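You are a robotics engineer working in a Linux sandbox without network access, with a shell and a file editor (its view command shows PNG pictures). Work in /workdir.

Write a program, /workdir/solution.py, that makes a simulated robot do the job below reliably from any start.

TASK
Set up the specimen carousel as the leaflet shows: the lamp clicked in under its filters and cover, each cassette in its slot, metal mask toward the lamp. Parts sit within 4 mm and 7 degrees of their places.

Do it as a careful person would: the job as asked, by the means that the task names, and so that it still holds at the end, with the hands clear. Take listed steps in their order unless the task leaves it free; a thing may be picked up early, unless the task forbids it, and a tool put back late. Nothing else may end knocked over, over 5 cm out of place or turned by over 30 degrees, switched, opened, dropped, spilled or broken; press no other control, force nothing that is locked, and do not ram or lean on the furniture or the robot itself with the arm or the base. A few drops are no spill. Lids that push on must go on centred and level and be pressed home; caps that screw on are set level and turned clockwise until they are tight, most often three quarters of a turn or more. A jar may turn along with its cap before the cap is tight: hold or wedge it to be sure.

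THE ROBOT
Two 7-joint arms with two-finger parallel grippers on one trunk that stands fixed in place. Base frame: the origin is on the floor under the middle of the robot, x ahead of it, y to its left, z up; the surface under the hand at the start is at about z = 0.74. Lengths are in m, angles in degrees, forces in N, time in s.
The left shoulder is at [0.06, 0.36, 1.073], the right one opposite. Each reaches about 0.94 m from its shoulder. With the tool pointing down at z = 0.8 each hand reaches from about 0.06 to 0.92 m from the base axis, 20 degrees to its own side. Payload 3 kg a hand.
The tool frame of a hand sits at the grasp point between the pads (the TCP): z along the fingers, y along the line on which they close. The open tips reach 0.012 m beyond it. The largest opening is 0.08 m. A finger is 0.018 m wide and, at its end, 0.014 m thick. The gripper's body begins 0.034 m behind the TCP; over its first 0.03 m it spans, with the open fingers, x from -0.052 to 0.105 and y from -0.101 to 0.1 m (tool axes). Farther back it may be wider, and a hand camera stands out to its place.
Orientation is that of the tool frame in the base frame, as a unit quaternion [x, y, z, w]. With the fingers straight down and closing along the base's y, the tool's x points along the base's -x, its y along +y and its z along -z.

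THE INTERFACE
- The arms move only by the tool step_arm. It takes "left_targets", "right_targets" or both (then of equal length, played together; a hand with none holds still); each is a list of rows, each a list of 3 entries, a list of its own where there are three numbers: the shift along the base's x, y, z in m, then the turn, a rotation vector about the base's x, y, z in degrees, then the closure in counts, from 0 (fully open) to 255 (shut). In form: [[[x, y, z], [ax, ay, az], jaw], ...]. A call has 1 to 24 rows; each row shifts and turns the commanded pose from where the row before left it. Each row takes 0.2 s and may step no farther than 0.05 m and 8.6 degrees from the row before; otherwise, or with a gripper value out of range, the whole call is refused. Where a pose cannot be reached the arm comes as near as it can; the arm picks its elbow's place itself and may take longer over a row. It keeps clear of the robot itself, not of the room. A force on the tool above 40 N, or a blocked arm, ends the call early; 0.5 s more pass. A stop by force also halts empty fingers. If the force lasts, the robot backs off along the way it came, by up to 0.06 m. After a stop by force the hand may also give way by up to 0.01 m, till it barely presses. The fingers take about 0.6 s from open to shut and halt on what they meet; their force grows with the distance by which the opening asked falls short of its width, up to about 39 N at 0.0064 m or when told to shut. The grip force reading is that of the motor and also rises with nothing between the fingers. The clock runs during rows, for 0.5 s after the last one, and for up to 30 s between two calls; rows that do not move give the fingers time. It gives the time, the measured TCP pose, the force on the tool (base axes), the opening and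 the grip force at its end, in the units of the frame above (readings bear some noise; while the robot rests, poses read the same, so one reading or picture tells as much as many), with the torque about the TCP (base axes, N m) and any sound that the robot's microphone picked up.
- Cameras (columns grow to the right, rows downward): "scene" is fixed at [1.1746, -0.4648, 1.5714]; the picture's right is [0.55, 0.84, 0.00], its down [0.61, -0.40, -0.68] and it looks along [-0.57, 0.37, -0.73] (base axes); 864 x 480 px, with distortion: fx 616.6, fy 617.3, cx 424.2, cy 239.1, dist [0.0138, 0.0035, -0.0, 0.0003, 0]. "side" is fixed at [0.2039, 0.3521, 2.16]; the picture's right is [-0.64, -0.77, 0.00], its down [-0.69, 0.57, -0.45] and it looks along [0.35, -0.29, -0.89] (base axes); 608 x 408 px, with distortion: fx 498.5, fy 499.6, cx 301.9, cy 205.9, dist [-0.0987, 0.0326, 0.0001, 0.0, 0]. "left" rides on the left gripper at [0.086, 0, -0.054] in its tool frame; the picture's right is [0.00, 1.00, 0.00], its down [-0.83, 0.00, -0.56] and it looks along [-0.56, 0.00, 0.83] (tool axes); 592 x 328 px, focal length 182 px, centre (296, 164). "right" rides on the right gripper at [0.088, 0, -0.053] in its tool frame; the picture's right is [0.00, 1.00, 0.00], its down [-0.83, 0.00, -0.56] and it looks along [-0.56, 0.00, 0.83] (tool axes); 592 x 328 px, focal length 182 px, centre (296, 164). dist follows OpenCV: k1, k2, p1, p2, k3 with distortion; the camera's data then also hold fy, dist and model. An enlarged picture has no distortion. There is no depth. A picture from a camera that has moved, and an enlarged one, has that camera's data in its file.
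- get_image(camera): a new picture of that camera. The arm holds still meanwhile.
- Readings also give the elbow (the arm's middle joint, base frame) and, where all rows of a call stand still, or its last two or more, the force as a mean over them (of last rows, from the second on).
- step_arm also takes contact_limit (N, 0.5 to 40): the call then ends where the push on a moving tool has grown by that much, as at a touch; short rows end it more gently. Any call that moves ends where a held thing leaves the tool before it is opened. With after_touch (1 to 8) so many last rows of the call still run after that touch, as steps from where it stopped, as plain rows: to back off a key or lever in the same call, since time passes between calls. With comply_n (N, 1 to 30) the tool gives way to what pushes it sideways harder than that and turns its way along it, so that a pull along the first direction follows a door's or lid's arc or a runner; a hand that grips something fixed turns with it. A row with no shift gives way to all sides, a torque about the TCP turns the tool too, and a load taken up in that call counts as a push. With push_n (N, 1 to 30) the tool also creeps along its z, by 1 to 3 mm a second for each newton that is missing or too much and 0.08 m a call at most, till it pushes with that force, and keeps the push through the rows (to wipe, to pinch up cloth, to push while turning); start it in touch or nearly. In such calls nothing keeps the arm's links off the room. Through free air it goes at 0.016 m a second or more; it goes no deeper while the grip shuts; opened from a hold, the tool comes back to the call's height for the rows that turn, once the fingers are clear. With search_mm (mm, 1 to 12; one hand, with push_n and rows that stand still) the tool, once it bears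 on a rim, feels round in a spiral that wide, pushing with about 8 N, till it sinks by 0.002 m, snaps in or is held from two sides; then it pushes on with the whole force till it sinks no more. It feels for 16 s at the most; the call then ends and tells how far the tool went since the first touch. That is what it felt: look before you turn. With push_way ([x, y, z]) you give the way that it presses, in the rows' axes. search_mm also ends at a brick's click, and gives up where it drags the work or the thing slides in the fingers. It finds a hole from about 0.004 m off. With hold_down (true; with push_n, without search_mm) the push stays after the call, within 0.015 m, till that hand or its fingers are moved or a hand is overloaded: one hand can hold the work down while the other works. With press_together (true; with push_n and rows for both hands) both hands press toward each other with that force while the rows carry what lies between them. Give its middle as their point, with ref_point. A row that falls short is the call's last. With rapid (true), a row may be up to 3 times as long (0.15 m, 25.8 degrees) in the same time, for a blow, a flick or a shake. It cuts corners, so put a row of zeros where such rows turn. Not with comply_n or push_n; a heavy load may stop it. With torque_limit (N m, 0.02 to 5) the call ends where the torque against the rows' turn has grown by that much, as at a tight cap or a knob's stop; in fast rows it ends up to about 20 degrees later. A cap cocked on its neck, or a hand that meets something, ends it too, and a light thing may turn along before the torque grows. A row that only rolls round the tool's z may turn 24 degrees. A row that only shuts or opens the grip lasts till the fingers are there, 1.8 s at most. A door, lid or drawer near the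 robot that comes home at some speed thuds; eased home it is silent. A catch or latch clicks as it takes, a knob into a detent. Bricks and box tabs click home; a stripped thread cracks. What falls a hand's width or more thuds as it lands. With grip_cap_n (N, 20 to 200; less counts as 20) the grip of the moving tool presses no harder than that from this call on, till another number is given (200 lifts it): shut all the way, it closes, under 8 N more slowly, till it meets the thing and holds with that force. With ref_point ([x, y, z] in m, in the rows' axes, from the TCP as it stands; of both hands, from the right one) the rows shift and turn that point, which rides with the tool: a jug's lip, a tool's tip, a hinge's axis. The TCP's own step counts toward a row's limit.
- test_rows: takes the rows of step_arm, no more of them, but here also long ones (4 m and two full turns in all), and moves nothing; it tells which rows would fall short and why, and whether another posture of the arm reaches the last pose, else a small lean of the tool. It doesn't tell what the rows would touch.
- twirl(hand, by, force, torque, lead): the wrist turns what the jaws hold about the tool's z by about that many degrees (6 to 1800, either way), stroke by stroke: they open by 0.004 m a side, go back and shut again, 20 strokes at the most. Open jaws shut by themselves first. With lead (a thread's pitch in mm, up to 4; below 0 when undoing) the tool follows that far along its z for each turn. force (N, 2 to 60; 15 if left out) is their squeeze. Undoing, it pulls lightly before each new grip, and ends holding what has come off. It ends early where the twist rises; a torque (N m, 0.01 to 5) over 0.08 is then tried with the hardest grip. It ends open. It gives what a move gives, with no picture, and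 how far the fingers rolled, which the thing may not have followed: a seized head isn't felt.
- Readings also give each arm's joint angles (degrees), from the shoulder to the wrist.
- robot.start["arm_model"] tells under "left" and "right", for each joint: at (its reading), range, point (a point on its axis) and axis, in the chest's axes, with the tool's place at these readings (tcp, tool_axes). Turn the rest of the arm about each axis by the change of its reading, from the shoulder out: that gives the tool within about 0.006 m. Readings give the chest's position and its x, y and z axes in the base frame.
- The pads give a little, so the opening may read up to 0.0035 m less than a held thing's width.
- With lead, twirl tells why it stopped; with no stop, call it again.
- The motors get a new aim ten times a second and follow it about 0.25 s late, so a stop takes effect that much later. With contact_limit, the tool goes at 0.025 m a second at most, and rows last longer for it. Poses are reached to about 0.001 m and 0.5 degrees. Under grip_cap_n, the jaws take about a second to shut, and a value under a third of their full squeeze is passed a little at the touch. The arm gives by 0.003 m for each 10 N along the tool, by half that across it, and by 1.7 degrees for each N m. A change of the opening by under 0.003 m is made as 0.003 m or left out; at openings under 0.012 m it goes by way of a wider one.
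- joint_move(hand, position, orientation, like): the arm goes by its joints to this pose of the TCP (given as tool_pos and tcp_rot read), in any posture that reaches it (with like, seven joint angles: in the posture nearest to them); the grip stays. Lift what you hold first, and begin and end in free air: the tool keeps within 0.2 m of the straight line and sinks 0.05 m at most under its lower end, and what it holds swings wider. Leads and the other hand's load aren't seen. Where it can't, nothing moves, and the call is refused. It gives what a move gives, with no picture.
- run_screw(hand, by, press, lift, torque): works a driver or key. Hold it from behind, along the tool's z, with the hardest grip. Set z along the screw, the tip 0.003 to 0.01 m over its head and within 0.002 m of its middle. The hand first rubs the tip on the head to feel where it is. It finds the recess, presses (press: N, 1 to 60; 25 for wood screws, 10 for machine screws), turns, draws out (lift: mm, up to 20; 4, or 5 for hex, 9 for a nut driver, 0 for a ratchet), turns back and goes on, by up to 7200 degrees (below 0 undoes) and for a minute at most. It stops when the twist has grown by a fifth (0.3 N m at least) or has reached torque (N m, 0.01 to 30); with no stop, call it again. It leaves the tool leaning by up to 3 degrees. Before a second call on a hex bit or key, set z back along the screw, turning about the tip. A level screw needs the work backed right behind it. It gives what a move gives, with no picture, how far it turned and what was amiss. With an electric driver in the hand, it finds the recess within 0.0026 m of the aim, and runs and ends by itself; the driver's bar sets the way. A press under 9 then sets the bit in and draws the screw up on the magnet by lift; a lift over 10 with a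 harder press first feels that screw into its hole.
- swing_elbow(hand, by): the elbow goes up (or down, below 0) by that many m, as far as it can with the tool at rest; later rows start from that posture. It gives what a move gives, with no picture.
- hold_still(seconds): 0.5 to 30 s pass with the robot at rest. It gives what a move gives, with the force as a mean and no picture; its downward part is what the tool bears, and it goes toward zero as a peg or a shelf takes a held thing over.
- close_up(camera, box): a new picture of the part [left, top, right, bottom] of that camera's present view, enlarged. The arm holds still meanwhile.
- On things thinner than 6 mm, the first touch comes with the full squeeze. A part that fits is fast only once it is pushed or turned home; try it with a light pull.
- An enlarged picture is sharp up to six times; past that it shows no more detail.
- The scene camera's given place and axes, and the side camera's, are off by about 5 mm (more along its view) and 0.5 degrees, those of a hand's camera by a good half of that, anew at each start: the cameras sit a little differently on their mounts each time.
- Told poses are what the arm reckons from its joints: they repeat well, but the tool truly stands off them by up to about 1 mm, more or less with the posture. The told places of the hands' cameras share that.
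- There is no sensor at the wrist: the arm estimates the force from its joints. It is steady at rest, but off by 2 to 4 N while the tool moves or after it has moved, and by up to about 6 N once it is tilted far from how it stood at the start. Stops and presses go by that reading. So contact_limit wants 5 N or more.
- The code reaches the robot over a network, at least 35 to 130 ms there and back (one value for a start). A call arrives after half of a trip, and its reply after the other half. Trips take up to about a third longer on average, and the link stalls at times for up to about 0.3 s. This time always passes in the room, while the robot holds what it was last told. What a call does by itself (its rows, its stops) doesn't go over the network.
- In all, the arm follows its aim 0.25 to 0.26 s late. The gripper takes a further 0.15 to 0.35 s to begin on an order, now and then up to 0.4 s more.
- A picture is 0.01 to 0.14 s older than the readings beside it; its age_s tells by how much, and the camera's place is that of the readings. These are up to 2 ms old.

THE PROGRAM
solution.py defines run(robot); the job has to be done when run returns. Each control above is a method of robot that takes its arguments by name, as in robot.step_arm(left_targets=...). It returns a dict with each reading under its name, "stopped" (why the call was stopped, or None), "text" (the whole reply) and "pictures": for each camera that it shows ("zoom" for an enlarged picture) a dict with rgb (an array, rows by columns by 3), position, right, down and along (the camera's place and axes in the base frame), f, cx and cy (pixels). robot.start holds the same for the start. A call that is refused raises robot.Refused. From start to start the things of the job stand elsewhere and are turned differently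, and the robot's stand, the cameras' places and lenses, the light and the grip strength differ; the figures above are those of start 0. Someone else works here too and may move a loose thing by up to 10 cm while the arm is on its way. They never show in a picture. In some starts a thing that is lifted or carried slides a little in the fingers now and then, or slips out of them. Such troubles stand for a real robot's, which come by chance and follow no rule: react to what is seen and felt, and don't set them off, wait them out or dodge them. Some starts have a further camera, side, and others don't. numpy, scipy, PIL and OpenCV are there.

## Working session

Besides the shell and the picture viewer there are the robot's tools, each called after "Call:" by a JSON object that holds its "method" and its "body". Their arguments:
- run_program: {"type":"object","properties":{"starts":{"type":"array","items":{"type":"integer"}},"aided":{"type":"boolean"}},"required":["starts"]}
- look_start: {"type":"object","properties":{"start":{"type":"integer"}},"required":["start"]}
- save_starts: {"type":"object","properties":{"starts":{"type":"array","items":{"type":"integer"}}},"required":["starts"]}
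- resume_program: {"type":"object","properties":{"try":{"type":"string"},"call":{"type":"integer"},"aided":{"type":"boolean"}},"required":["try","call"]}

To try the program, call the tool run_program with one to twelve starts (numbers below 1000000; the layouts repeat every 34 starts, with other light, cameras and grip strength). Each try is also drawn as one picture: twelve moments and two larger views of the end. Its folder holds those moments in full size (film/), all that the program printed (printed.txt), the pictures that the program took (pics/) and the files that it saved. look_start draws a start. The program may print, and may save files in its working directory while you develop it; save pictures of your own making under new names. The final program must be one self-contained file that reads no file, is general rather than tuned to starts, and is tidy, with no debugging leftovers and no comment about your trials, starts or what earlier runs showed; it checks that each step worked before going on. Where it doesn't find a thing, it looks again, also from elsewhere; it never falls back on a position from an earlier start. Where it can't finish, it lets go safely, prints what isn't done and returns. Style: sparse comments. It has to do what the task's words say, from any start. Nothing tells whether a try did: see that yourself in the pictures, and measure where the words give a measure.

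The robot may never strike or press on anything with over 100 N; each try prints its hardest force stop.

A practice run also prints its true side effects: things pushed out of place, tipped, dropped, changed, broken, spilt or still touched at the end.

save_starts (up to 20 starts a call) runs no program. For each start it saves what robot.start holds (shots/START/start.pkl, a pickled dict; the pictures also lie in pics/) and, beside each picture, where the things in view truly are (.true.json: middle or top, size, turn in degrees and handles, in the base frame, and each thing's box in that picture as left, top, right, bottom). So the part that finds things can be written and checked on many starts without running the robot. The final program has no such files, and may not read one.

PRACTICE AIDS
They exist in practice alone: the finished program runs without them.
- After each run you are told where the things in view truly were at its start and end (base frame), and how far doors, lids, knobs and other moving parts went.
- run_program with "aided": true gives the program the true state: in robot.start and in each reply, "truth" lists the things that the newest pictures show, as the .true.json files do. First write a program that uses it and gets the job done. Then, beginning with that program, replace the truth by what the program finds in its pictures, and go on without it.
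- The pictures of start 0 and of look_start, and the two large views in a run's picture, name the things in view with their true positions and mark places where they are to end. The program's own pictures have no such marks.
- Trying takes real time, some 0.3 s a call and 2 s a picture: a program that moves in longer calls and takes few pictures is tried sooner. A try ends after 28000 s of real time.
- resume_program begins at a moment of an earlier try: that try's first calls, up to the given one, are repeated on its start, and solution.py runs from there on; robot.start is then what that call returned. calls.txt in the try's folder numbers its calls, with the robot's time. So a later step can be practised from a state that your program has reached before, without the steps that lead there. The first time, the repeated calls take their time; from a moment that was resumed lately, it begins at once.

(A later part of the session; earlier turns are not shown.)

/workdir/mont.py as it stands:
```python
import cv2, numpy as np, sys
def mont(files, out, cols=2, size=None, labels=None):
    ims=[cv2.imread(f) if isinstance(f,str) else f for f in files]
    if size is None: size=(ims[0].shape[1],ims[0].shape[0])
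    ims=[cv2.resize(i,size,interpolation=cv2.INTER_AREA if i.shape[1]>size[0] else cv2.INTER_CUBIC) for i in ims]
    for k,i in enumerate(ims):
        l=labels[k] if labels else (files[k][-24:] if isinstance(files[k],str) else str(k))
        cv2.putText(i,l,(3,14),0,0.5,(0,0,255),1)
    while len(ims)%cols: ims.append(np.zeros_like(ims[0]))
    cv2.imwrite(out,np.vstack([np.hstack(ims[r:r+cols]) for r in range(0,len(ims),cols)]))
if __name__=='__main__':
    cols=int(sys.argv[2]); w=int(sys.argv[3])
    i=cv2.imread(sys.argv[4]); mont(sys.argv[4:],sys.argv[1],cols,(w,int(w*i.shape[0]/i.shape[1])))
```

```bash
cd /workdir; cat dev.py; cat st.py; cat rec.py
```

```text
# dev wrapper: logs and saves views; the program itself never sees the truth
import sys,os,time,pickle,functools,traceback
os.environ.setdefault('OMP_NUM_THREADS','1'); os.environ.setdefault('OPENBLAS_NUM_THREADS','1')
sys.path.insert(0,'/workdir')
import lib
from lib import *
np.set_printoptions(precision=1,suppress=True,linewidth=200)
class S: t=0; truth=[]; job=None; n=0; fit=None; depth=0; f=None
def log(*a): print('%6.1f'%S.t,*a,file=S.f,flush=True)
class Spy:
    def __init__(s,r): s.r=r; s.start=r.start; s.Refused=r.Refused; s.calls=0
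    def __getattr__(s,k):
        def f(**a):
            try: r=getattr(s.r,k)(**a)
            except s.Refused as e:
                log('   REFUSED',k,str(e)[:50],a.get('hand'),np.array(a.get('position',0))*100,np.array(a.get('like',0)),'from',[np.degrees(x.q) for x in S.job.arms]); raise
            s.calls+=1; S.t=r.get('time',S.t); S.calls=s.calls
            if r.get('truth'): S.truth=r['truth']
            heard=[l for l in r['text'].split('\n') if 'heard' in l or 'search' in l]
            if r['stopped'] or heard: log('   #%d'%s.calls,k,(r['stopped'] or '')[:90],heard,[np.array(r.get(n+'_ft_force',0)) for n in('left','right') if n+'_targets' in a])
            return r
        return f
def err(part,P):
    key={'lamp':'xenon','cover':'cover','narrow filter':'narrow','wide filter':'wide'}.get(part.name,part.name.split()[-1])
    m=apply(P,part.shape.middle); c=[t for t in S.truth if key in t['name']]
    if not c: return ''
    t=min(c,key=lambda t:size(m-t['centre'])); s='err %s tilt %.1f/%d'%((m-t['centre'])*1e3,angle(P[:3,2],Z),t['tilt'])
    if key=='cassette': s+=' yaw %.1f'%((azimuth(P[:3,1])-t['yaw']+90)%180-90)
    return s
def save(tag,part,views,known,start):
    S.n+=1
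    pickle.dump(dict(tag=tag,name=part.name,pose=part.pose,start=start,known=[(k.name,k.pose) for k in known],truth=S.truth,tools={a.name:a.tool for a in S.job.arms},
      views=[dict(png=cv2.imencode('.png',v.rgb)[1],told=v.told,f=v.f,centre=v.centre,cam=v.camera.name,offset=v.camera.offset,gain=v.camera.gain,blockers=v.blockers,shrink=v.shrink) for v in views]),open('rec/%03d_%s_%s.pkl'%(S.n,tag,part.name.split()[0]),'wb'))
    return S.n
b0=Finder.best
def best(s,*a,**k):
    r=b0(s,*a,**k); S.fit=r; S.views=s.views; return r
Finder.best=best
def fq(): return 's%.2f q%.2f/%.2f n%d'%(S.fit.score,S.fit.quality,S.fit.latest,S.fit.count) if S.fit else 'none'
def wrap(name,after):
    f0=getattr(Job,name)
    def f(j,*a,**k):
        part=next((x for x in a if isinstance(x,Part)),None) or next((x.held for x in a if isinstance(x,Arm)),None); start=part.pose if part else None; r=None
        try: r=f0(j,*a,**k); return r
        finally:
            try: after(j,part,start,a,r)
            except Exception: log(traceback.format_exc(limit=-1))
    setattr(Job,name,f)
def seen(tag):
    def after(j,part,start,a,r):
        if part.pose is None: return
        d=apart(start,part.pose,part.shape.middle)
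        if tag=='recheck' and d[0]<0.003 and part.sure: return
        n=save(tag,part,S.views,j.known(part),start)
        log(' ',n,tag,part.name.split()[0],fq(),'moved %.1f %.1f'%(d[0]*1e3,d[1]),err(part,part.pose),'' if part.sure else 'UNSURE')
    return after
for n in('sight','sight_load','inspect','recheck'): wrap(n,seen(n))
def stock(j,*a):
    log('stock',' | '.join('%s %s'%(p.name.split()[0],'?' if not p.sure else '') for p in j.parts+[j.rack,j.leaflet,j.carousel] if not p.sure),'cloth',len(j.cloth))
    if j.surveys==1:
        s=int(os.getcwd().split('start')[-1]); pickle.dump(({p.name:p.pose for p in j.parts+[j.rack,j.leaflet,j.carousel]},j.cloth,j.ground),open('/workdir/data/%d.world'%(s%34),'wb'))
        log('cams',[(untwist(x.camera.offset)*([1e3]*3+[57]*3),x.camera.gain*100) for x in j.arms])
    save('stock',j.carousel,a[2][0],j.known(),None)
wrap('take_stock',stock)
def lined(j,part,start,a,r):
    if r is not None: log('    line_up',(r-a[0].tool)[:3,3]*1e3,'%.1f deg'%apart(r,a[0].tool)[1],'carousel',fq(),(S.fit.pose[2,3]-TABLE).round(4))
wrap('line_up',lined)
wrap('press_home',lambda j,p,s,a,r:log('    pressed, to go',(a[0].tool-a[1])[:3,3]*1e3))
wrap('hand_over',lambda j,p,s,a,r:log('  hand_over',r))
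wrap('put_down',lambda j,p,s,a,r:log('  put_down',r))
def trail(j,p,s,a,r):
    log('    trails_cloth',r)
    if S.view is not None: cv2.imwrite('rec/trail%d_%s.png'%(S.calls,r),S.view.rgb[...,::-1])
wrap('trails_cloth',trail)
l0=Job.look
def look(j,*a): S.view=l0(j,*a); return S.view
Job.look=look
p0=Job.push
def push(j,arm,tools):
    p=min(j.loose(),key=lambda p:size(p.middle-tools[0][:3,3])); log('  PUSH #%d'%S.calls,arm.name,p.name,'roll %.0f'%np.degrees(np.arcsin(p.pose[2,1])),apply(inverse(p.pose),apply(tools[0],TIP*Z))*1e3,p.pose[:3,:3].T@(tools[-1]-tools[0])[:3,3]*1e3,'lean %.0f'%angle(tools[0][:3,2],-Z),'rack',j.rack.middle*1e3); return p0(j,arm,tools)
Job.push=push
lf0=Job.look_for
def look_for(j,p):
    b=p.pose; lf0(j,p)
    if b is not None: log('    look_for',p.name,'off %.0f mm %.0f deg'%tuple(np.array(apart(b,p.pose,p.shape.middle))*(1e3,1)),'roll %.0f'%np.degrees(np.arcsin(p.pose[2,1])),err(p,p.pose),'rack',j.rack.middle*1e3)
Job.look_for=look_for
c0=Job.close_on
def close_on(j,arm,part,grip,views):
    G=grip['tool']; log('  close_on #%d'%S.calls,arm.name,part.name,'cost %.1f w %.0f open %.0f'%(grip['cost'],grip['width']*1e3,arm.opening*1e3),'tip',apply(G,TIP*Z)*1e3,'z',G[:3,2]*10); return c0(j,arm,part,grip,views)
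Job.close_on=close_on
m0=Job.move
def move(j,part,waiting=()):
    log('MOVE #%d'%S.calls,part.name,[w.name for w in waiting]); keep(j)
    return m0(j,part,waiting)
def keep(j):
    st=dict(things={p.name:(p.pose,p.sure,p.seated,p.last_seen,p.misses,p.ghosts) for p in j.things},cloth=j.cloth,ground=j.ground,surveys=j.surveys,
        arms=[(a.jaw,a.shut,a.held and a.held.name,a.grip,a.width,a.camera.offset,a.camera.gain) for a in j.arms])
    if not os.path.exists('rec/state%d'%S.calls): pickle.dump(st,open('rec/state%d'%S.calls,'wb'))
Job.move=move
def restore(j,st):
    for p in j.things: p.pose,p.sure,p.seated,p.last_seen,p.misses,p.ghosts=st['things'][p.name]
    j.cloth,j.ground,j.surveys=st['cloth'],st.get('ground',j.ground),st['surveys']
    for a,x in zip(j.arms,st['arms']):
        a.jaw,a.shut,h,a.grip,a.width,a.camera.offset,a.camera.gain=x; a.taken=a.grip; a.held=next((p for p in j.parts if p.name==h),None)
g0=Arm.grasp
def grasp(a,w): r=g0(a,w); log('    grasp',a.name,'%.1f/%.1f'%(a.opening*1e3,w*1e3),r); return r
Arm.grasp=grasp
w0=lib.way_out
def way_out(a,f):
    r=w0(a,f)
    if r[1].any(): log('    way_out',r[0]*1e3,r[1]*1e3)
    return r
lib.way_out=way_out
class Enough(Exception): pass
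def say(*a):
    log('!!',*a); S.troubles.append('%.0f %s'%(S.t,str(a[0])[4:52]))
    if S.cap and (len(S.troubles)>=S.cap or S.t>S.t0+1500): S.cap=0; raise Enough
lib.print=say
def verdict(robot):
    T={}
    for c in('scene','side'):
        try: robot.get_image(camera=c)
        except robot.Refused: continue
        if len(S.truth)>len(T): T=S.truth
    if not T: return ''
    c=[t for t in T if 'carousel' in t['name']][0]; C=np.array(c['centre']); cas=[t for t in T if 'cassette' in t['name']]; o=[]; worst=[0,0]
    rows=[(col,C+SLOT_RADIUS*MM*heading(c['yaw']-70+40*k)-1.5*MM*heading(c['yaw']-90)+61*MM*Z,c['yaw']-160+40*k,cas[k:k+1] if len(cas)==9 else cas) for k,col in enumerate(RING)]
    rows+=[(n,C-1.5*MM*heading(c['yaw']-90)+z*MM*Z,None,[t for t in T if n in t['name']]) for n,z in(('xenon',61),('narrow',60.5),('wide',61.5),('cover',124))]
    for n,p,yaw,cand in rows:
        if not cand: o.append(n+' unseen'); continue
        t=min(cand,key=lambda t:size(p-t['centre'])); e=size(p-t['centre'])*1e3; a=max(t.get('tilt',0),0 if yaw is None else abs((t['yaw']-yaw+180)%360-180))
        if e>3 or a>4.5: o.append('%s %.1fmm %ddeg'%(n,e,a))
    return 'OFF: '+', '.join(o) if o else 'ALL IN PLACE'
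def run(robot,upto=None,state=None,cap=9,job=None):
    os.makedirs('rec',exist_ok=True); S.f=open('log.txt','w'); S.calls=0; t0=time.time(); robot=Spy(robot); S.troubles=[]; S.cap=cap; S.t0=S.t=robot.start.get('time',0)
    if state:
        import re; first=pickle.load(open('/workdir/runs/%s/rec/start'%state[0],'rb')); robot.start={**first,**{k:v for k,v in robot.start.items() if k not in('pictures','arm_model')}}
    pickle.dump({k:v for k,v in robot.start.items()},open('rec/start','wb'))
    j=S.job=Job(robot)
    if state: restore(j,pickle.load(open('/workdir/runs/%s/rec/state%d'%state,'rb'))); j.begin=lambda:None
    if state:
        for a in j.arms: a.camera.mount=inverse(pose(first[a.name+'_tool_pos'],Rotation.from_quat(first[a.name+'_tcp_rot']).as_matrix()))@picture_pose(first['pictures'][a.name])
    if upto:
        i0=Job.install
        Job.install=lambda j,p:i0(j,p) if j.parts.index(p) in upto else None
    try: job(j,robot) if job else j.work()
    except (Trouble,Enough) as t: log('STOP',repr(t))
    except Exception: log(traceback.format_exc()); print('CRASH',traceback.format_exc(limit=-1)[-200:])
    if job: return
    S.cap=0; j.finish(); v=verdict(robot); log(v)
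    print('sim %.0f real %.0f cpu %.0f troubles %d'%(S.t,time.time()-t0,time.process_time(),len(S.troubles)-1),v[:150])
import glob,pickle,sys
import mock
from lib import *
np.set_printoptions(precision=2,suppress=True,linewidth=170)
def job(run,call=None):
    n=int(run.split('start')[-1]); R=mock.Robot(n%34); R.start=pickle.load(open('runs/%s/rec/start'%run,'rb')); R.r=dict(R.start); j=R.job=mock.Mock(R); j.log=[]
    fs=sorted(glob.glob('runs/%s/rec/state*'%run),key=lambda f:int(f.split('state')[-1]))
    st=pickle.load(open(fs[-1] if call is None else 'runs/%s/rec/state%d'%(run,call),'rb'))
    for p in j.things: p.pose,p.sure,p.seated,p.last_seen,p.misses,p.ghosts=st['things'][p.name]
    j.cloth,j.ground,j.surveys=st['cloth'],st.get('ground',j.ground+1),st['surveys']
    for a in j.arms: R.set(a,a.rest); a.read(R.r)
    return j
def P(j,name): return next(p for p in j.things if p.name.startswith(name))
import sys,glob,pickle
from lib import *
from mont import mont
np.set_printoptions(precision=2,suppress=True,linewidth=170)
SHAPES={'carousel':carousel_shape,'leaflet':leaflet_shape,'rack':rack_shape,'lamp':lamp_shape,'cover':cover_shape,'narrow filter':lambda:filter_shape('amber',16.4,95),'wide filter':lambda:filter_shape('sky',25.5,113)}
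_c={}
def part(name,P):
    if name not in _c: _c[name]=SHAPES[name]() if name in SHAPES else cassette_shape(name.split()[0])
    p=Part(name,_c[name])
    if P is not None: p.place(P); p.pose=P
    return p
class Cam: pass
def rundir(r): return (glob.glob('/workdir/runs/%s'%r) or sorted(glob.glob('/workdir/runs/%s*'%r)))[-1]
def load(r,n):
    d=pickle.load(open(n if isinstance(n,str) else glob.glob(rundir(r)+'/rec/%03d_*'%n)[0],'rb')); V=[]; cams={}
    for v in d['views']:
        c=cams.setdefault(v['cam'],Cam()); c.name,c.offset,c.gain=v['cam'],v['offset'],v['gain']
        w=View(cv2.imdecode(v['png'],1),v['told'],v['f'],v['centre'],c,v['blockers'],1); w.shrink=v['shrink']; V.append(w)
    d['V']=V; d['part']=part(d['name'],d['pose']); d['K']=[part(*k) for k in d['known']]; return d
def draw(v,items,known=join(),z=1.5):
    im=cv2.resize(np.clip(v.rgb*v.camera.gain,0,255).astype(np.uint8)[...,::-1],None,fx=z,fy=z,interpolation=cv2.INTER_CUBIC)
    for sh,P in items:
        p,n,pa=outline(sh,P,v,known)
        if not len(p): continue
        m,g,gr=edges_near(v,p,n,pa,0.001)
        for u,gg,mm in zip(v.project(p),g,m):
            c=tuple(np.int32(np.round((u+0.5)*z-0.5)).tolist()); cv2.circle(im,c,1,(0,255,0) if gg>0.3 and abs(mm)<0.0007 else (0,0,255),-1)
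    return im
if __name__=='__main__':
    ims=[];lab=[]
    for a in sys.argv[2:]:
        d=load(sys.argv[1],int(a))
        for v in d['V']:
            items=[(d['part'].shape,d['pose'])]+[(k.shape,k.pose) for k in d['K'] if d['tag']=='stock' or k.name=='carousel']
            ims.append(draw(v,items,join() if d['tag']=='stock' else join(*[k.boxes for k in d['K'] if k.name!='carousel']),1 if d['tag']=='stock' else 1.2)); lab.append(a+' '+d['tag']+' '+v.camera.name)
    if d['tag']=='stock': mont(ims[:8],'v/a.png',2,(880,320),lab[:8])
    else: mont(ims,'v/a.png',2 if len(ims)<5 else 3,(710,394) if len(ims)<5 else (532,295),lab)
```

```bash
cd /workdir; cat src/b_arm.py; cat src/d_camera.py
```

```text
# ---------------------------------------------------------------- the arms

FULL_OPENING = 0.08
TIP = 12 * MM
PALM = join(box(20, 103, (-100, -34)), box((-52, -28), 16, (-88, -44)), box((71, 110), 13, (-88, -49)),
            box((25, 85), 6, (-98, -70)))
WRIST = join(box(50, 50, (-275, -100)), turn(Z, 45) @ box(95, 45, (-150, -100)))
TABLE_TOP = box((100, 1400), 1200, (0, 1000 * TABLE))


def fingers(opening, stroke=0):
    y = opening / 2 / MM
    one = join(box(9, (y - stroke / MM, y + 14.2), (-5, 12)), box(10, (y + 9, y + 21), (-14, -5)),
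               box(10.5, (y + 13, y + 27), (-34, -14)))
    return join(one, turn(Z, 180) @ one)


def hand_boxes(opening):
    return join(fingers(opening), PALM)


class Chain:
    """Kinematics of one arm."""

    def __init__(self, model, chest):
        self.zero = np.radians(model["at"])
        self.low, self.high = np.radians(np.array(model["range"]) + [6, -6]).T
        self.low[3] = np.radians(38)
        self.points = apply(chest, model["point"])
        self.axes = unit(np.array(model["axis"]) @ chest[:3, :3].T)
        self.tool = chest @ pose(model["tcp"], aligned(model["tool_axes"][2], model["tool_axes"][0]))
        self.skew = np.array([np.cross(np.eye(3), a) for a in self.axes])
        self.shunned = []

    def forward(self, q):
        """Tool poses, and the points and axes of the joints, for postures q (n, 7)."""
        R, shift = np.eye(3)[None], np.zeros((1, 3))
        points, axes = np.empty((2, len(q), 7, 3))
        for j, K in enumerate(self.skew):
            points[:, j], axes[:, j] = R @ self.points[j] + shift, R @ self.axes[j]
            a = (q[:, j] - self.zero[j])[:, None, None]
            R = R @ (np.eye(3) + np.sin(a) * K + (1 - np.cos(a)) * (K @ K))
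            shift = points[:, j] - R @ self.points[j]
        return pose(shift, R) @ self.tool, points, axes

    def solve(self, goals, near=None):
        """Postures for the tool poses, and which of them reach. With near, they follow on from those."""
        if near is None:
            q = np.radians([0., 10, 0, 115, 0, 55, 0])[None].repeat(len(goals), 0)
            q[:, 0] = np.radians(azimuth(goals[:, :3, 3] - 0.2 * goals[:, :3, 2] - self.points[0])) * self.axes[0, 2]
        else:
            q = np.array(np.broadcast_to(near, (len(goals), 7)))
        free = np.ones_like(q)
        middle = (self.low[6] + self.high[6]) / 2
        for step in range(0 if near is None else 22, 40):
            tool, points, axes = self.forward(q)
            D = goals[:, :3, :3] @ np.swapaxes(tool[:, :3, :3], 1, 2)
            axis = (D - np.swapaxes(D, 1, 2))[:, [2, 0, 1], [1, 2, 0]]
            swing = unit(axis) * np.arctan2(size(axis), np.trace(D, axis1=1, axis2=2) - 1)[:, None]
            error = np.c_[goals[:, :3, 3] - tool[:, :3, 3], 0.3 * swing]
            if step == 0:
                q[:, 6] = (swing * axes[:, 6]).sum(1)
                continue
            J = np.concatenate([np.cross(axes, tool[:, None, :3, 3] - points), 0.3 * axes], 2)
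            Jw = J * free[..., None]
            pull = -q * [0, 0, 0.4, 0, 0.05, 0, 0] * free * (step < 22)
            gain = np.linalg.solve(np.swapaxes(J, 1, 2) @ Jw + 2e-4 * np.eye(6),
                                   (error - (J * pull[..., None]).sum(1))[..., None])
            move = pull + (Jw @ gain)[..., 0]
            q = q + move / np.maximum(1, np.abs(move).max(1, keepdims=True) / 0.35)
            wrapped = (q[:, 6] - middle + np.pi) % (2 * np.pi) + middle - np.pi
            free = np.where((q < self.low) | (q > self.high), 0.01, 1.0)
            q = np.clip(q, self.low, self.high)
            if step < 14:
                q[:, 6], free[:, 6] = wrapped, 1
        return q, size(error) < 0.4 * MM

    def beyond(self, tools):
        """Which tool poses put the wrist too far from the shoulder."""
        ways = self.points[1] - tools[:, :3, 3] + 0.207 * tools[:, :3, 2]
        along = (ways * tools[:, :3, 2]).sum(1)
        return np.hypot(along, size(np.cross(ways, tools[:, :3, 2])) - 0.088) > 0.717

    def strain(self, q):
        """Grows near the joints' limits, a straight elbow, an elbow swung far out, and postures that have failed."""
        room = np.degrees(np.minimum(q - self.low, self.high - q))
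        return ((np.maximum(0, 1 - room / 15) ** 2).sum(-1) + 0.5 * q[..., 2] ** 2
                + sum(2 * np.exp(-size((q - failed) / 0.3) ** 2) for failed in self.shunned))

    def limbs(self, q):
        tool, points, axes = self.forward(q)

        def limb(a, b, across, half):
            axes_ = aligned(b - a, across)
            extent = np.stack(np.broadcast_arrays(*half, size(b - a) / 2 + 0.055), -1)
            return pose((a + b) / 2, axes_ * extent[:, None])[:, None]

        return np.concatenate([tool[:, None] @ WRIST,
                               limb(points[:, 1], points[:, 3], axes[:, 3], (0.09, 0.07)),
                               limb(points[:, 3], points[:, 5], axes[:, 5], (0.09, 0.06)),
                               limb(points[:, 5], tool[:, :3, 3] - 0.207 * tool[:, :3, 2], axes[:, 5], (0.06, 0.06))],
                              1)


class Arm:
    """One arm with its gripper: its readings, its moves, and what it holds."""

    def __init__(self, robot, name):
        self.robot, self.name = robot, name
        self.side = 1 if name == "left" else -1
        start = robot.start
        x, _, z = start["chest axes"]
        self.chain = Chain(start["arm_model"][name], pose(start["chest position"], aligned(z, x)))
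        self.rest = self.chain.solve(pose([[0.36, 0.5 * self.side, 1.16]], aligned(-Z, -X)))[0][0]
        self.jaw, self.shut = 0, False
        self.other = self.held = self.grip = self.taken = self.width = None
        self.read(start)
        self.camera = Camera(robot, name, self)

    def read(self, reply):
        self.tool = pose(reply[self.name + "_tool_pos"], Rotation.from_quat(reply[self.name + "_tcp_rot"]).as_matrix())
        self.q = np.radians(reply[self.name + "_joint angles"])
        self.opening = reply[self.name + "_opening"]
        if self.held:
            self.held.pose = self.tool @ self.grip

    def hold(self, part):
        self.held, self.width = part, self.opening
        self.grip = self.taken = inverse(self.tool) @ part.pose

    def boxes(self, q=None, rigid=None):
        """The boxes of the arm and of what rides on its tool (the hand and its load), for each of the postures q."""
        q = self.q[None] if q is None else q
        if rigid is None:
            rigid = join(hand_boxes(self.opening), self.grip @ self.held.shape.boxes if self.held else [])
        return np.concatenate([self.chain.forward(q)[0][:, None] @ rigid, self.chain.limbs(q)], 1)

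    def route(self, goal, fixed, margin=0.02):
        """Postures that lead to the goal by moves that are straight in the joints and stay clear; or None."""
        ends = np.array([self.q, goal])
        tools = self.chain.forward(ends)[0]
        lifts = [pose(Z * up + X * back) @ tools for up, back in ((0.06, 0), (0.12, -0.03), (0.22, -0.08))]
        above, reached = self.chain.solve(join(*lifts), np.tile(ends, (3, 1)))
        rests = self.rest[None].repeat(2, 0)
        rests[:, 6] = ends[:, 6]
        between = self.q + RANDOM.random((12, 7)) * (goal - self.q) - RANDOM.random((12, 1)) * [0, 0.5, 0, 0, 0, 0, 0]
        nodes = np.concatenate([ends, above[reached], rests, between])
        room = np.minimum(margin, 0.7 * clearance(self.boxes(ends), fixed))

        def free(a, b):
            share = np.linspace(0, 1, int(np.abs(nodes[a] - nodes[b]).max() / 0.04) + 3)[:, None]
            q = nodes[a] + share * (nodes[b] - nodes[a])
            path = self.chain.forward(q)[0][:, :3, 3]
            bulge = size(path - path[0] - share * (path[-1] - path[0])).max()
            if bulge > 0.18 or path[:, 2].min() < path[[0, -1], 2].min() - 0.04:
                return False
            needed = np.minimum(margin, (room + 0.1 * size(path[:, None] - tools[:, :3, 3])).min(1))
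            return (clearance(self.boxes(q), fixed) >= needed)[1:].all()

        def cost(a, b):
            return 0 if a == b else 0.7 + np.abs(nodes[a] - nodes[b]).max()

        queue, done = [(0, 0, [0])], set()
        while queue:
            _, spent, trail = heapq.heappop(queue)
            here = trail[-1]
            if here in done or (here and not free(trail[-2], here)):
                continue
            if here == 1:
                return nodes[trail[1:]]
            done.add(here)
            for k in set(range(len(nodes))) - done:
                heapq.heappush(queue, (spent + cost(here, k) + cost(k, 1), spent + cost(here, k), trail + [k]))
        return None

    def call(self, control, **arguments):
        try:
            reply = control(**arguments)
        except self.robot.Refused as refusal:
            raise Trouble(f"the {self.name} arm refused a move: {refusal}")
        self.other.read(reply)
        self.read(reply)
        return reply

    def play(self, rows, **options):
        return self.call(self.robot.step_arm, **{self.name + "_targets": rows}, **options)

    def pause(self, rows=1, **options):
        return self.play([[[0, 0, 0], [0, 0, 0], self.jaw]] * rows, **options)

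    def check(self, reply, goal=None):
        """Raises Trouble if the load is gone or the tool didn't get to its goal."""
        if self.held and reply["stopped"] and goal is not None:
            self.pause(3)
        if self.held and abs(self.opening - self.width) > max(4 * MM, 0.15 * self.width):
            part, self.held = self.held, None
            part.lose()
            raise Trouble(f"the {part.name} slipped out of the {self.name} hand")
        if goal is not None and differ(goal, self.tool, 8 * MM, 4):
            self.chain.shunned.append(self.chain.solve(goal[None], self.q)[0][0])
            raise Trouble(f"the {self.name} arm fell short: {reply['stopped'] or 'out of reach'}")

    def through(self, tools, **options):
        """Plays the rows that lead through these poses, of which the first is the present one."""
        shifts = np.diff(tools[:, :3, 3], axis=0)
        swings = Rotation.from_matrix((tools[1:] @ inverse(tools[:-1]))[:, :3, :3]).as_rotvec(degrees=True)
        rows = [[shift, swing, self.jaw] for shift, swing in zip(shifts.tolist(), swings.tolist())]
        for done in range(0, len(rows), 24):
            reply = self.play(rows[done:done + 24], **options)
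            if reply["stopped"]:
                break
        return reply

    def line(self, goal, step=0.03, touch=None, must=None):
        """Moves the tool straight to a pose. With touch (N) it ends at a contact, which is no Trouble unless it must
        get there."""
        for _ in range(2):
            shift, swing = (goal - self.tool)[:3, 3], untwist(goal @ inverse(self.tool))[3:]
            share = np.linspace(0, 1, int(max(size(shift) / step, np.degrees(size(swing)) / 7)) + 2)[:, None]
            tools = pose(self.tool[:3, 3] + share * shift, spin(share * swing) @ self.tool[:3, :3])
            reply = self.through(tools, **({"contact_limit": touch} if touch else {}))
            if touch or reply["stopped"] or not differ(goal, self.tool, 3 * MM, 2):
                break
        self.check(reply, goal if must or not touch else None)
        return reply

    def shift(self, by, **options):
        return self.line(pose(by) @ self.tool, **options)

    def shake(self, stroke):
        count = int(np.ceil(stroke / 0.149))
        rows = [[[0, 0, way * stroke / count], [0, 0, 0], self.jaw] for way in [1] * count + [-1] * count]
        self.check(self.play(rows * (12 // count), rapid=True))

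    def swing_to(self, q):
        """Goes to a posture by the joints; where that is refused, by rows along the same way."""
        goal = self.chain.forward(q[None])[0][0]
        try:
            reply = self.call(self.robot.joint_move, hand=self.name, position=goal[:3, 3].tolist(),
                              orientation=Rotation.from_matrix(goal[:3, :3]).as_quat().tolist(),
                              like=np.degrees(q).tolist())
        except Trouble:
            path = self.chain.forward(np.linspace(self.q, q, 41))[0][:, :3, 3]
            count = int(max(np.abs(q - self.q).sum() / 0.14, 40 * size(np.diff(path, axis=0)).max() / 0.035)) + 2
            reply = self.through(self.chain.forward(np.linspace(self.q, q, count))[0])
        self.check(reply, goal)

    def set_jaws(self, opening):
        jaw = int(np.clip(round(255 * (1 - opening / FULL_OPENING)), 0, 255))
        self.shut = False
        if jaw != self.jaw or abs(self.opening - opening) > 3 * MM:
            self.jaw = jaw
            self.pause()

    def grasp(self, width):
        """Shuts the fingers as far as their full force needs; whether they met something of that width."""
        self.set_jaws(width - 11 * MM if width > 24 * MM else 0)
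        self.shut = True
        return -4 * MM < self.opening - width < 3 * MM

    def release(self, room=4 * MM):
        self.held = None
        self.set_jaws(self.opening + 2 * room + MM)
# ---------------------------------------------------------------- pictures

def picture_pose(picture):
    return pose(picture["position"], aligned(picture["along"], picture["right"]))


def colour_codes(rgb):
    level = np.minimum(rgb, 255).astype(np.int32) >> 2
    return level[..., 0] << 12 | level[..., 1] << 6 | level[..., 2]


class View:
    """A pinhole picture of things about `distance` away, with the boxes of the robot that stood in it."""

    def __init__(self, rgb, told, f, centre, camera, blockers, distance):
        self.rgb, self.told, self.f, self.centre = rgb, told, f, np.asarray(centre)
        self.camera, self.blockers = camera, blockers
        self.shrink = min(1, max(distance, 0.03) / f / (1.1 * MM))
        self.maps, self.codes = {}, None

    @property
    def pose(self):
        return self.told @ self.camera.offset

    @property
    def eye(self):
        return self.pose[:3, 3]

    def project(self, points):
        local = (points - self.eye) @ self.pose[:3, :3]
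        return self.centre + self.f * local[..., :2] / np.maximum(local[..., 2:], 1e-3)

    def holds(self, pixels, border=2):
        return ((pixels > border) & (pixels < np.array(self.rgb.shape[1::-1]) - 1 - border)).all(-1)

    def rays(self, pixels):
        return np.c_[(pixels - self.centre) / self.f, np.ones(len(pixels))] @ self.pose[:3, :3].T

    def colours(self, pixels):
        u, v = np.float32(pixels[..., 0]), np.float32(pixels[..., 1])
        return cv2.remap(self.rgb, u, v, cv2.INTER_LINEAR, borderMode=cv2.BORDER_REPLICATE) * self.camera.gain

    def paint_map(self, paint):
        """Where a paint shows, softened and at about a millimetre a pixel."""
        if self.codes is None:
            small = cv2.resize(self.rgb, None, fx=self.shrink, fy=self.shrink, interpolation=cv2.INTER_AREA)
            self.codes = colour_codes(small * np.float32(self.camera.gain))
        if paint.startswith("no "):
            return 255 - self.paint_map(paint[3:])
        if paint not in self.maps:
            match = MATCH[PAINT[paint]][self.codes]
            if paint == "white":
                light = np.uint8((self.codes >> 12) * 4)
                proud = cv2.morphologyEx(light, cv2.MORPH_TOPHAT, np.ones((27, 27)))
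                usual = np.median(np.r_[light[match > 0.8], 150])
                match = match * np.clip((proud - 14.0) / 22, 0, 1) * np.clip(2.5 * light / usual - 2, 0.55, 1)
            if paint in ("metal", "white"):
                match = cv2.dilate(match, np.ones((3, 3)))
            self.maps[paint] = np.uint8(255 * cv2.GaussianBlur(match, (0, 0), 1.2))
        return self.maps[paint]

    def cover(self, boxes):
        """Which pixels of the paint maps these boxes take up."""
        mask = np.zeros(self.paint_map("metal").shape, np.uint8)
        for corners in apply(boxes, CUBE):
            if ((corners - self.eye) @ self.pose[:3, 2]).min() > 0.01:
                pixels = np.clip((self.project(corners) + 0.5) * self.shrink - 0.5, -2e4, 2e4)
                cv2.fillConvexPoly(mask, cv2.convexHull(np.int32(np.round(pixels))), 1)
        return mask > 0


class Camera:
    """A hand camera. Its told pose is put right by offset, and its colours by gain."""

    def __init__(self, robot, name, arm):
        self.robot, self.name, self.arm = robot, name, arm
        first = robot.start["pictures"][name]
        self.mount = inverse(arm.tool) @ picture_pose(first)
        self.f, self.centre = first["f"], np.array([first["cx"], first["cy"]])
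        self.extent = np.array(first["rgb"].shape[1::-1])
        self.offset, self.gain = np.eye(4), np.ones(3)

    def enlarge(self, corner, width):
        extent = np.round(self.extent * np.clip(width / self.extent[0], 1 / 6, 1))
        corner = np.clip(np.round(corner), 0, self.extent - extent)
        frame = [int(v) for v in (*corner, *(corner + extent))]
        return self.robot.close_up(camera=self.name, box=frame)["pictures"]["zoom"]

    def shoot(self, points, blockers):
        """An enlarged view that holds the points."""
        local = apply(inverse(self.arm.tool @ self.mount), points)
        pixels = np.clip(self.centre + self.f * local[:, :2] / np.maximum(local[:, 2:], 0.02), 0, self.extent)
        share = np.clip((np.ptp(pixels, axis=0) / self.extent).max() * 1.1 + 0.03, 1 / 6, 1)
        tile = self.enlarge((pixels.min(0) + pixels.max(0) - share * self.extent) / 2, share * self.extent[0])
        return View(tile["rgb"], picture_pose(tile), tile["f"], (tile["cx"] - 0.5, tile["cy"] - 0.5), self, blockers,
                    local[:, 2].mean())

    def panorama(self, blockers, zoom=3):
        """The part of the picture that the hand leaves free, pieced together from enlarged ones."""
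        step = self.extent // zoom - 2
        whole = self.robot.get_image(camera=self.name)["pictures"][self.name]["rgb"]
        f, centre = zoom * self.f, zoom * self.centre - 0.5
        tiles = []
        for row, column in itertools.product(range(2), range(3)):
            left, top = corner = step * (column, row)
            tile = self.enlarge(corner - 1, self.extent[0] / zoom)
            scale = f / tile["f"]
            shift = centre - scale * np.array([tile["cx"] - 0.5, tile["cy"] - 0.5]) - corner * zoom
            piece = cv2.warpAffine(tile["rgb"], np.c_[scale * np.eye(2), shift], (step * zoom).tolist(),
                                   flags=cv2.INTER_CUBIC, borderMode=cv2.BORDER_REPLICATE)
            exposure = whole[top:top + step[1], left:left + step[0]].mean((0, 1)) / piece.mean((0, 1))
            tiles.append(np.clip(piece * exposure, 0, 255).astype(np.uint8))
        rgb = np.vstack([np.hstack(tiles[:3]), np.hstack(tiles[3:])])
        return View(rgb, picture_pose(tile), f, centre, self, blockers, 0.42)

    def balance(self, views):
        """Sets the gain so that the table is grey."""
        if not views:
            return
        grid = np.array(list(itertools.product(np.arange(0.3, 0.9, 0.01), np.arange(-0.5, 0.5, 0.01), [TABLE])))
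        self.gain = np.ones(3)
        seen = np.concatenate([v.colours(v.project(grid)[None])[0][v.holds(v.project(grid))] for v in views]) + 1
        tint = seen / seen.mean(1, keepdims=True)
        grey = np.median(tint[(np.ptp(tint, axis=1) < 0.4) & (seen.mean(1) > 70)], 0)
        self.gain = 1 / grey
```

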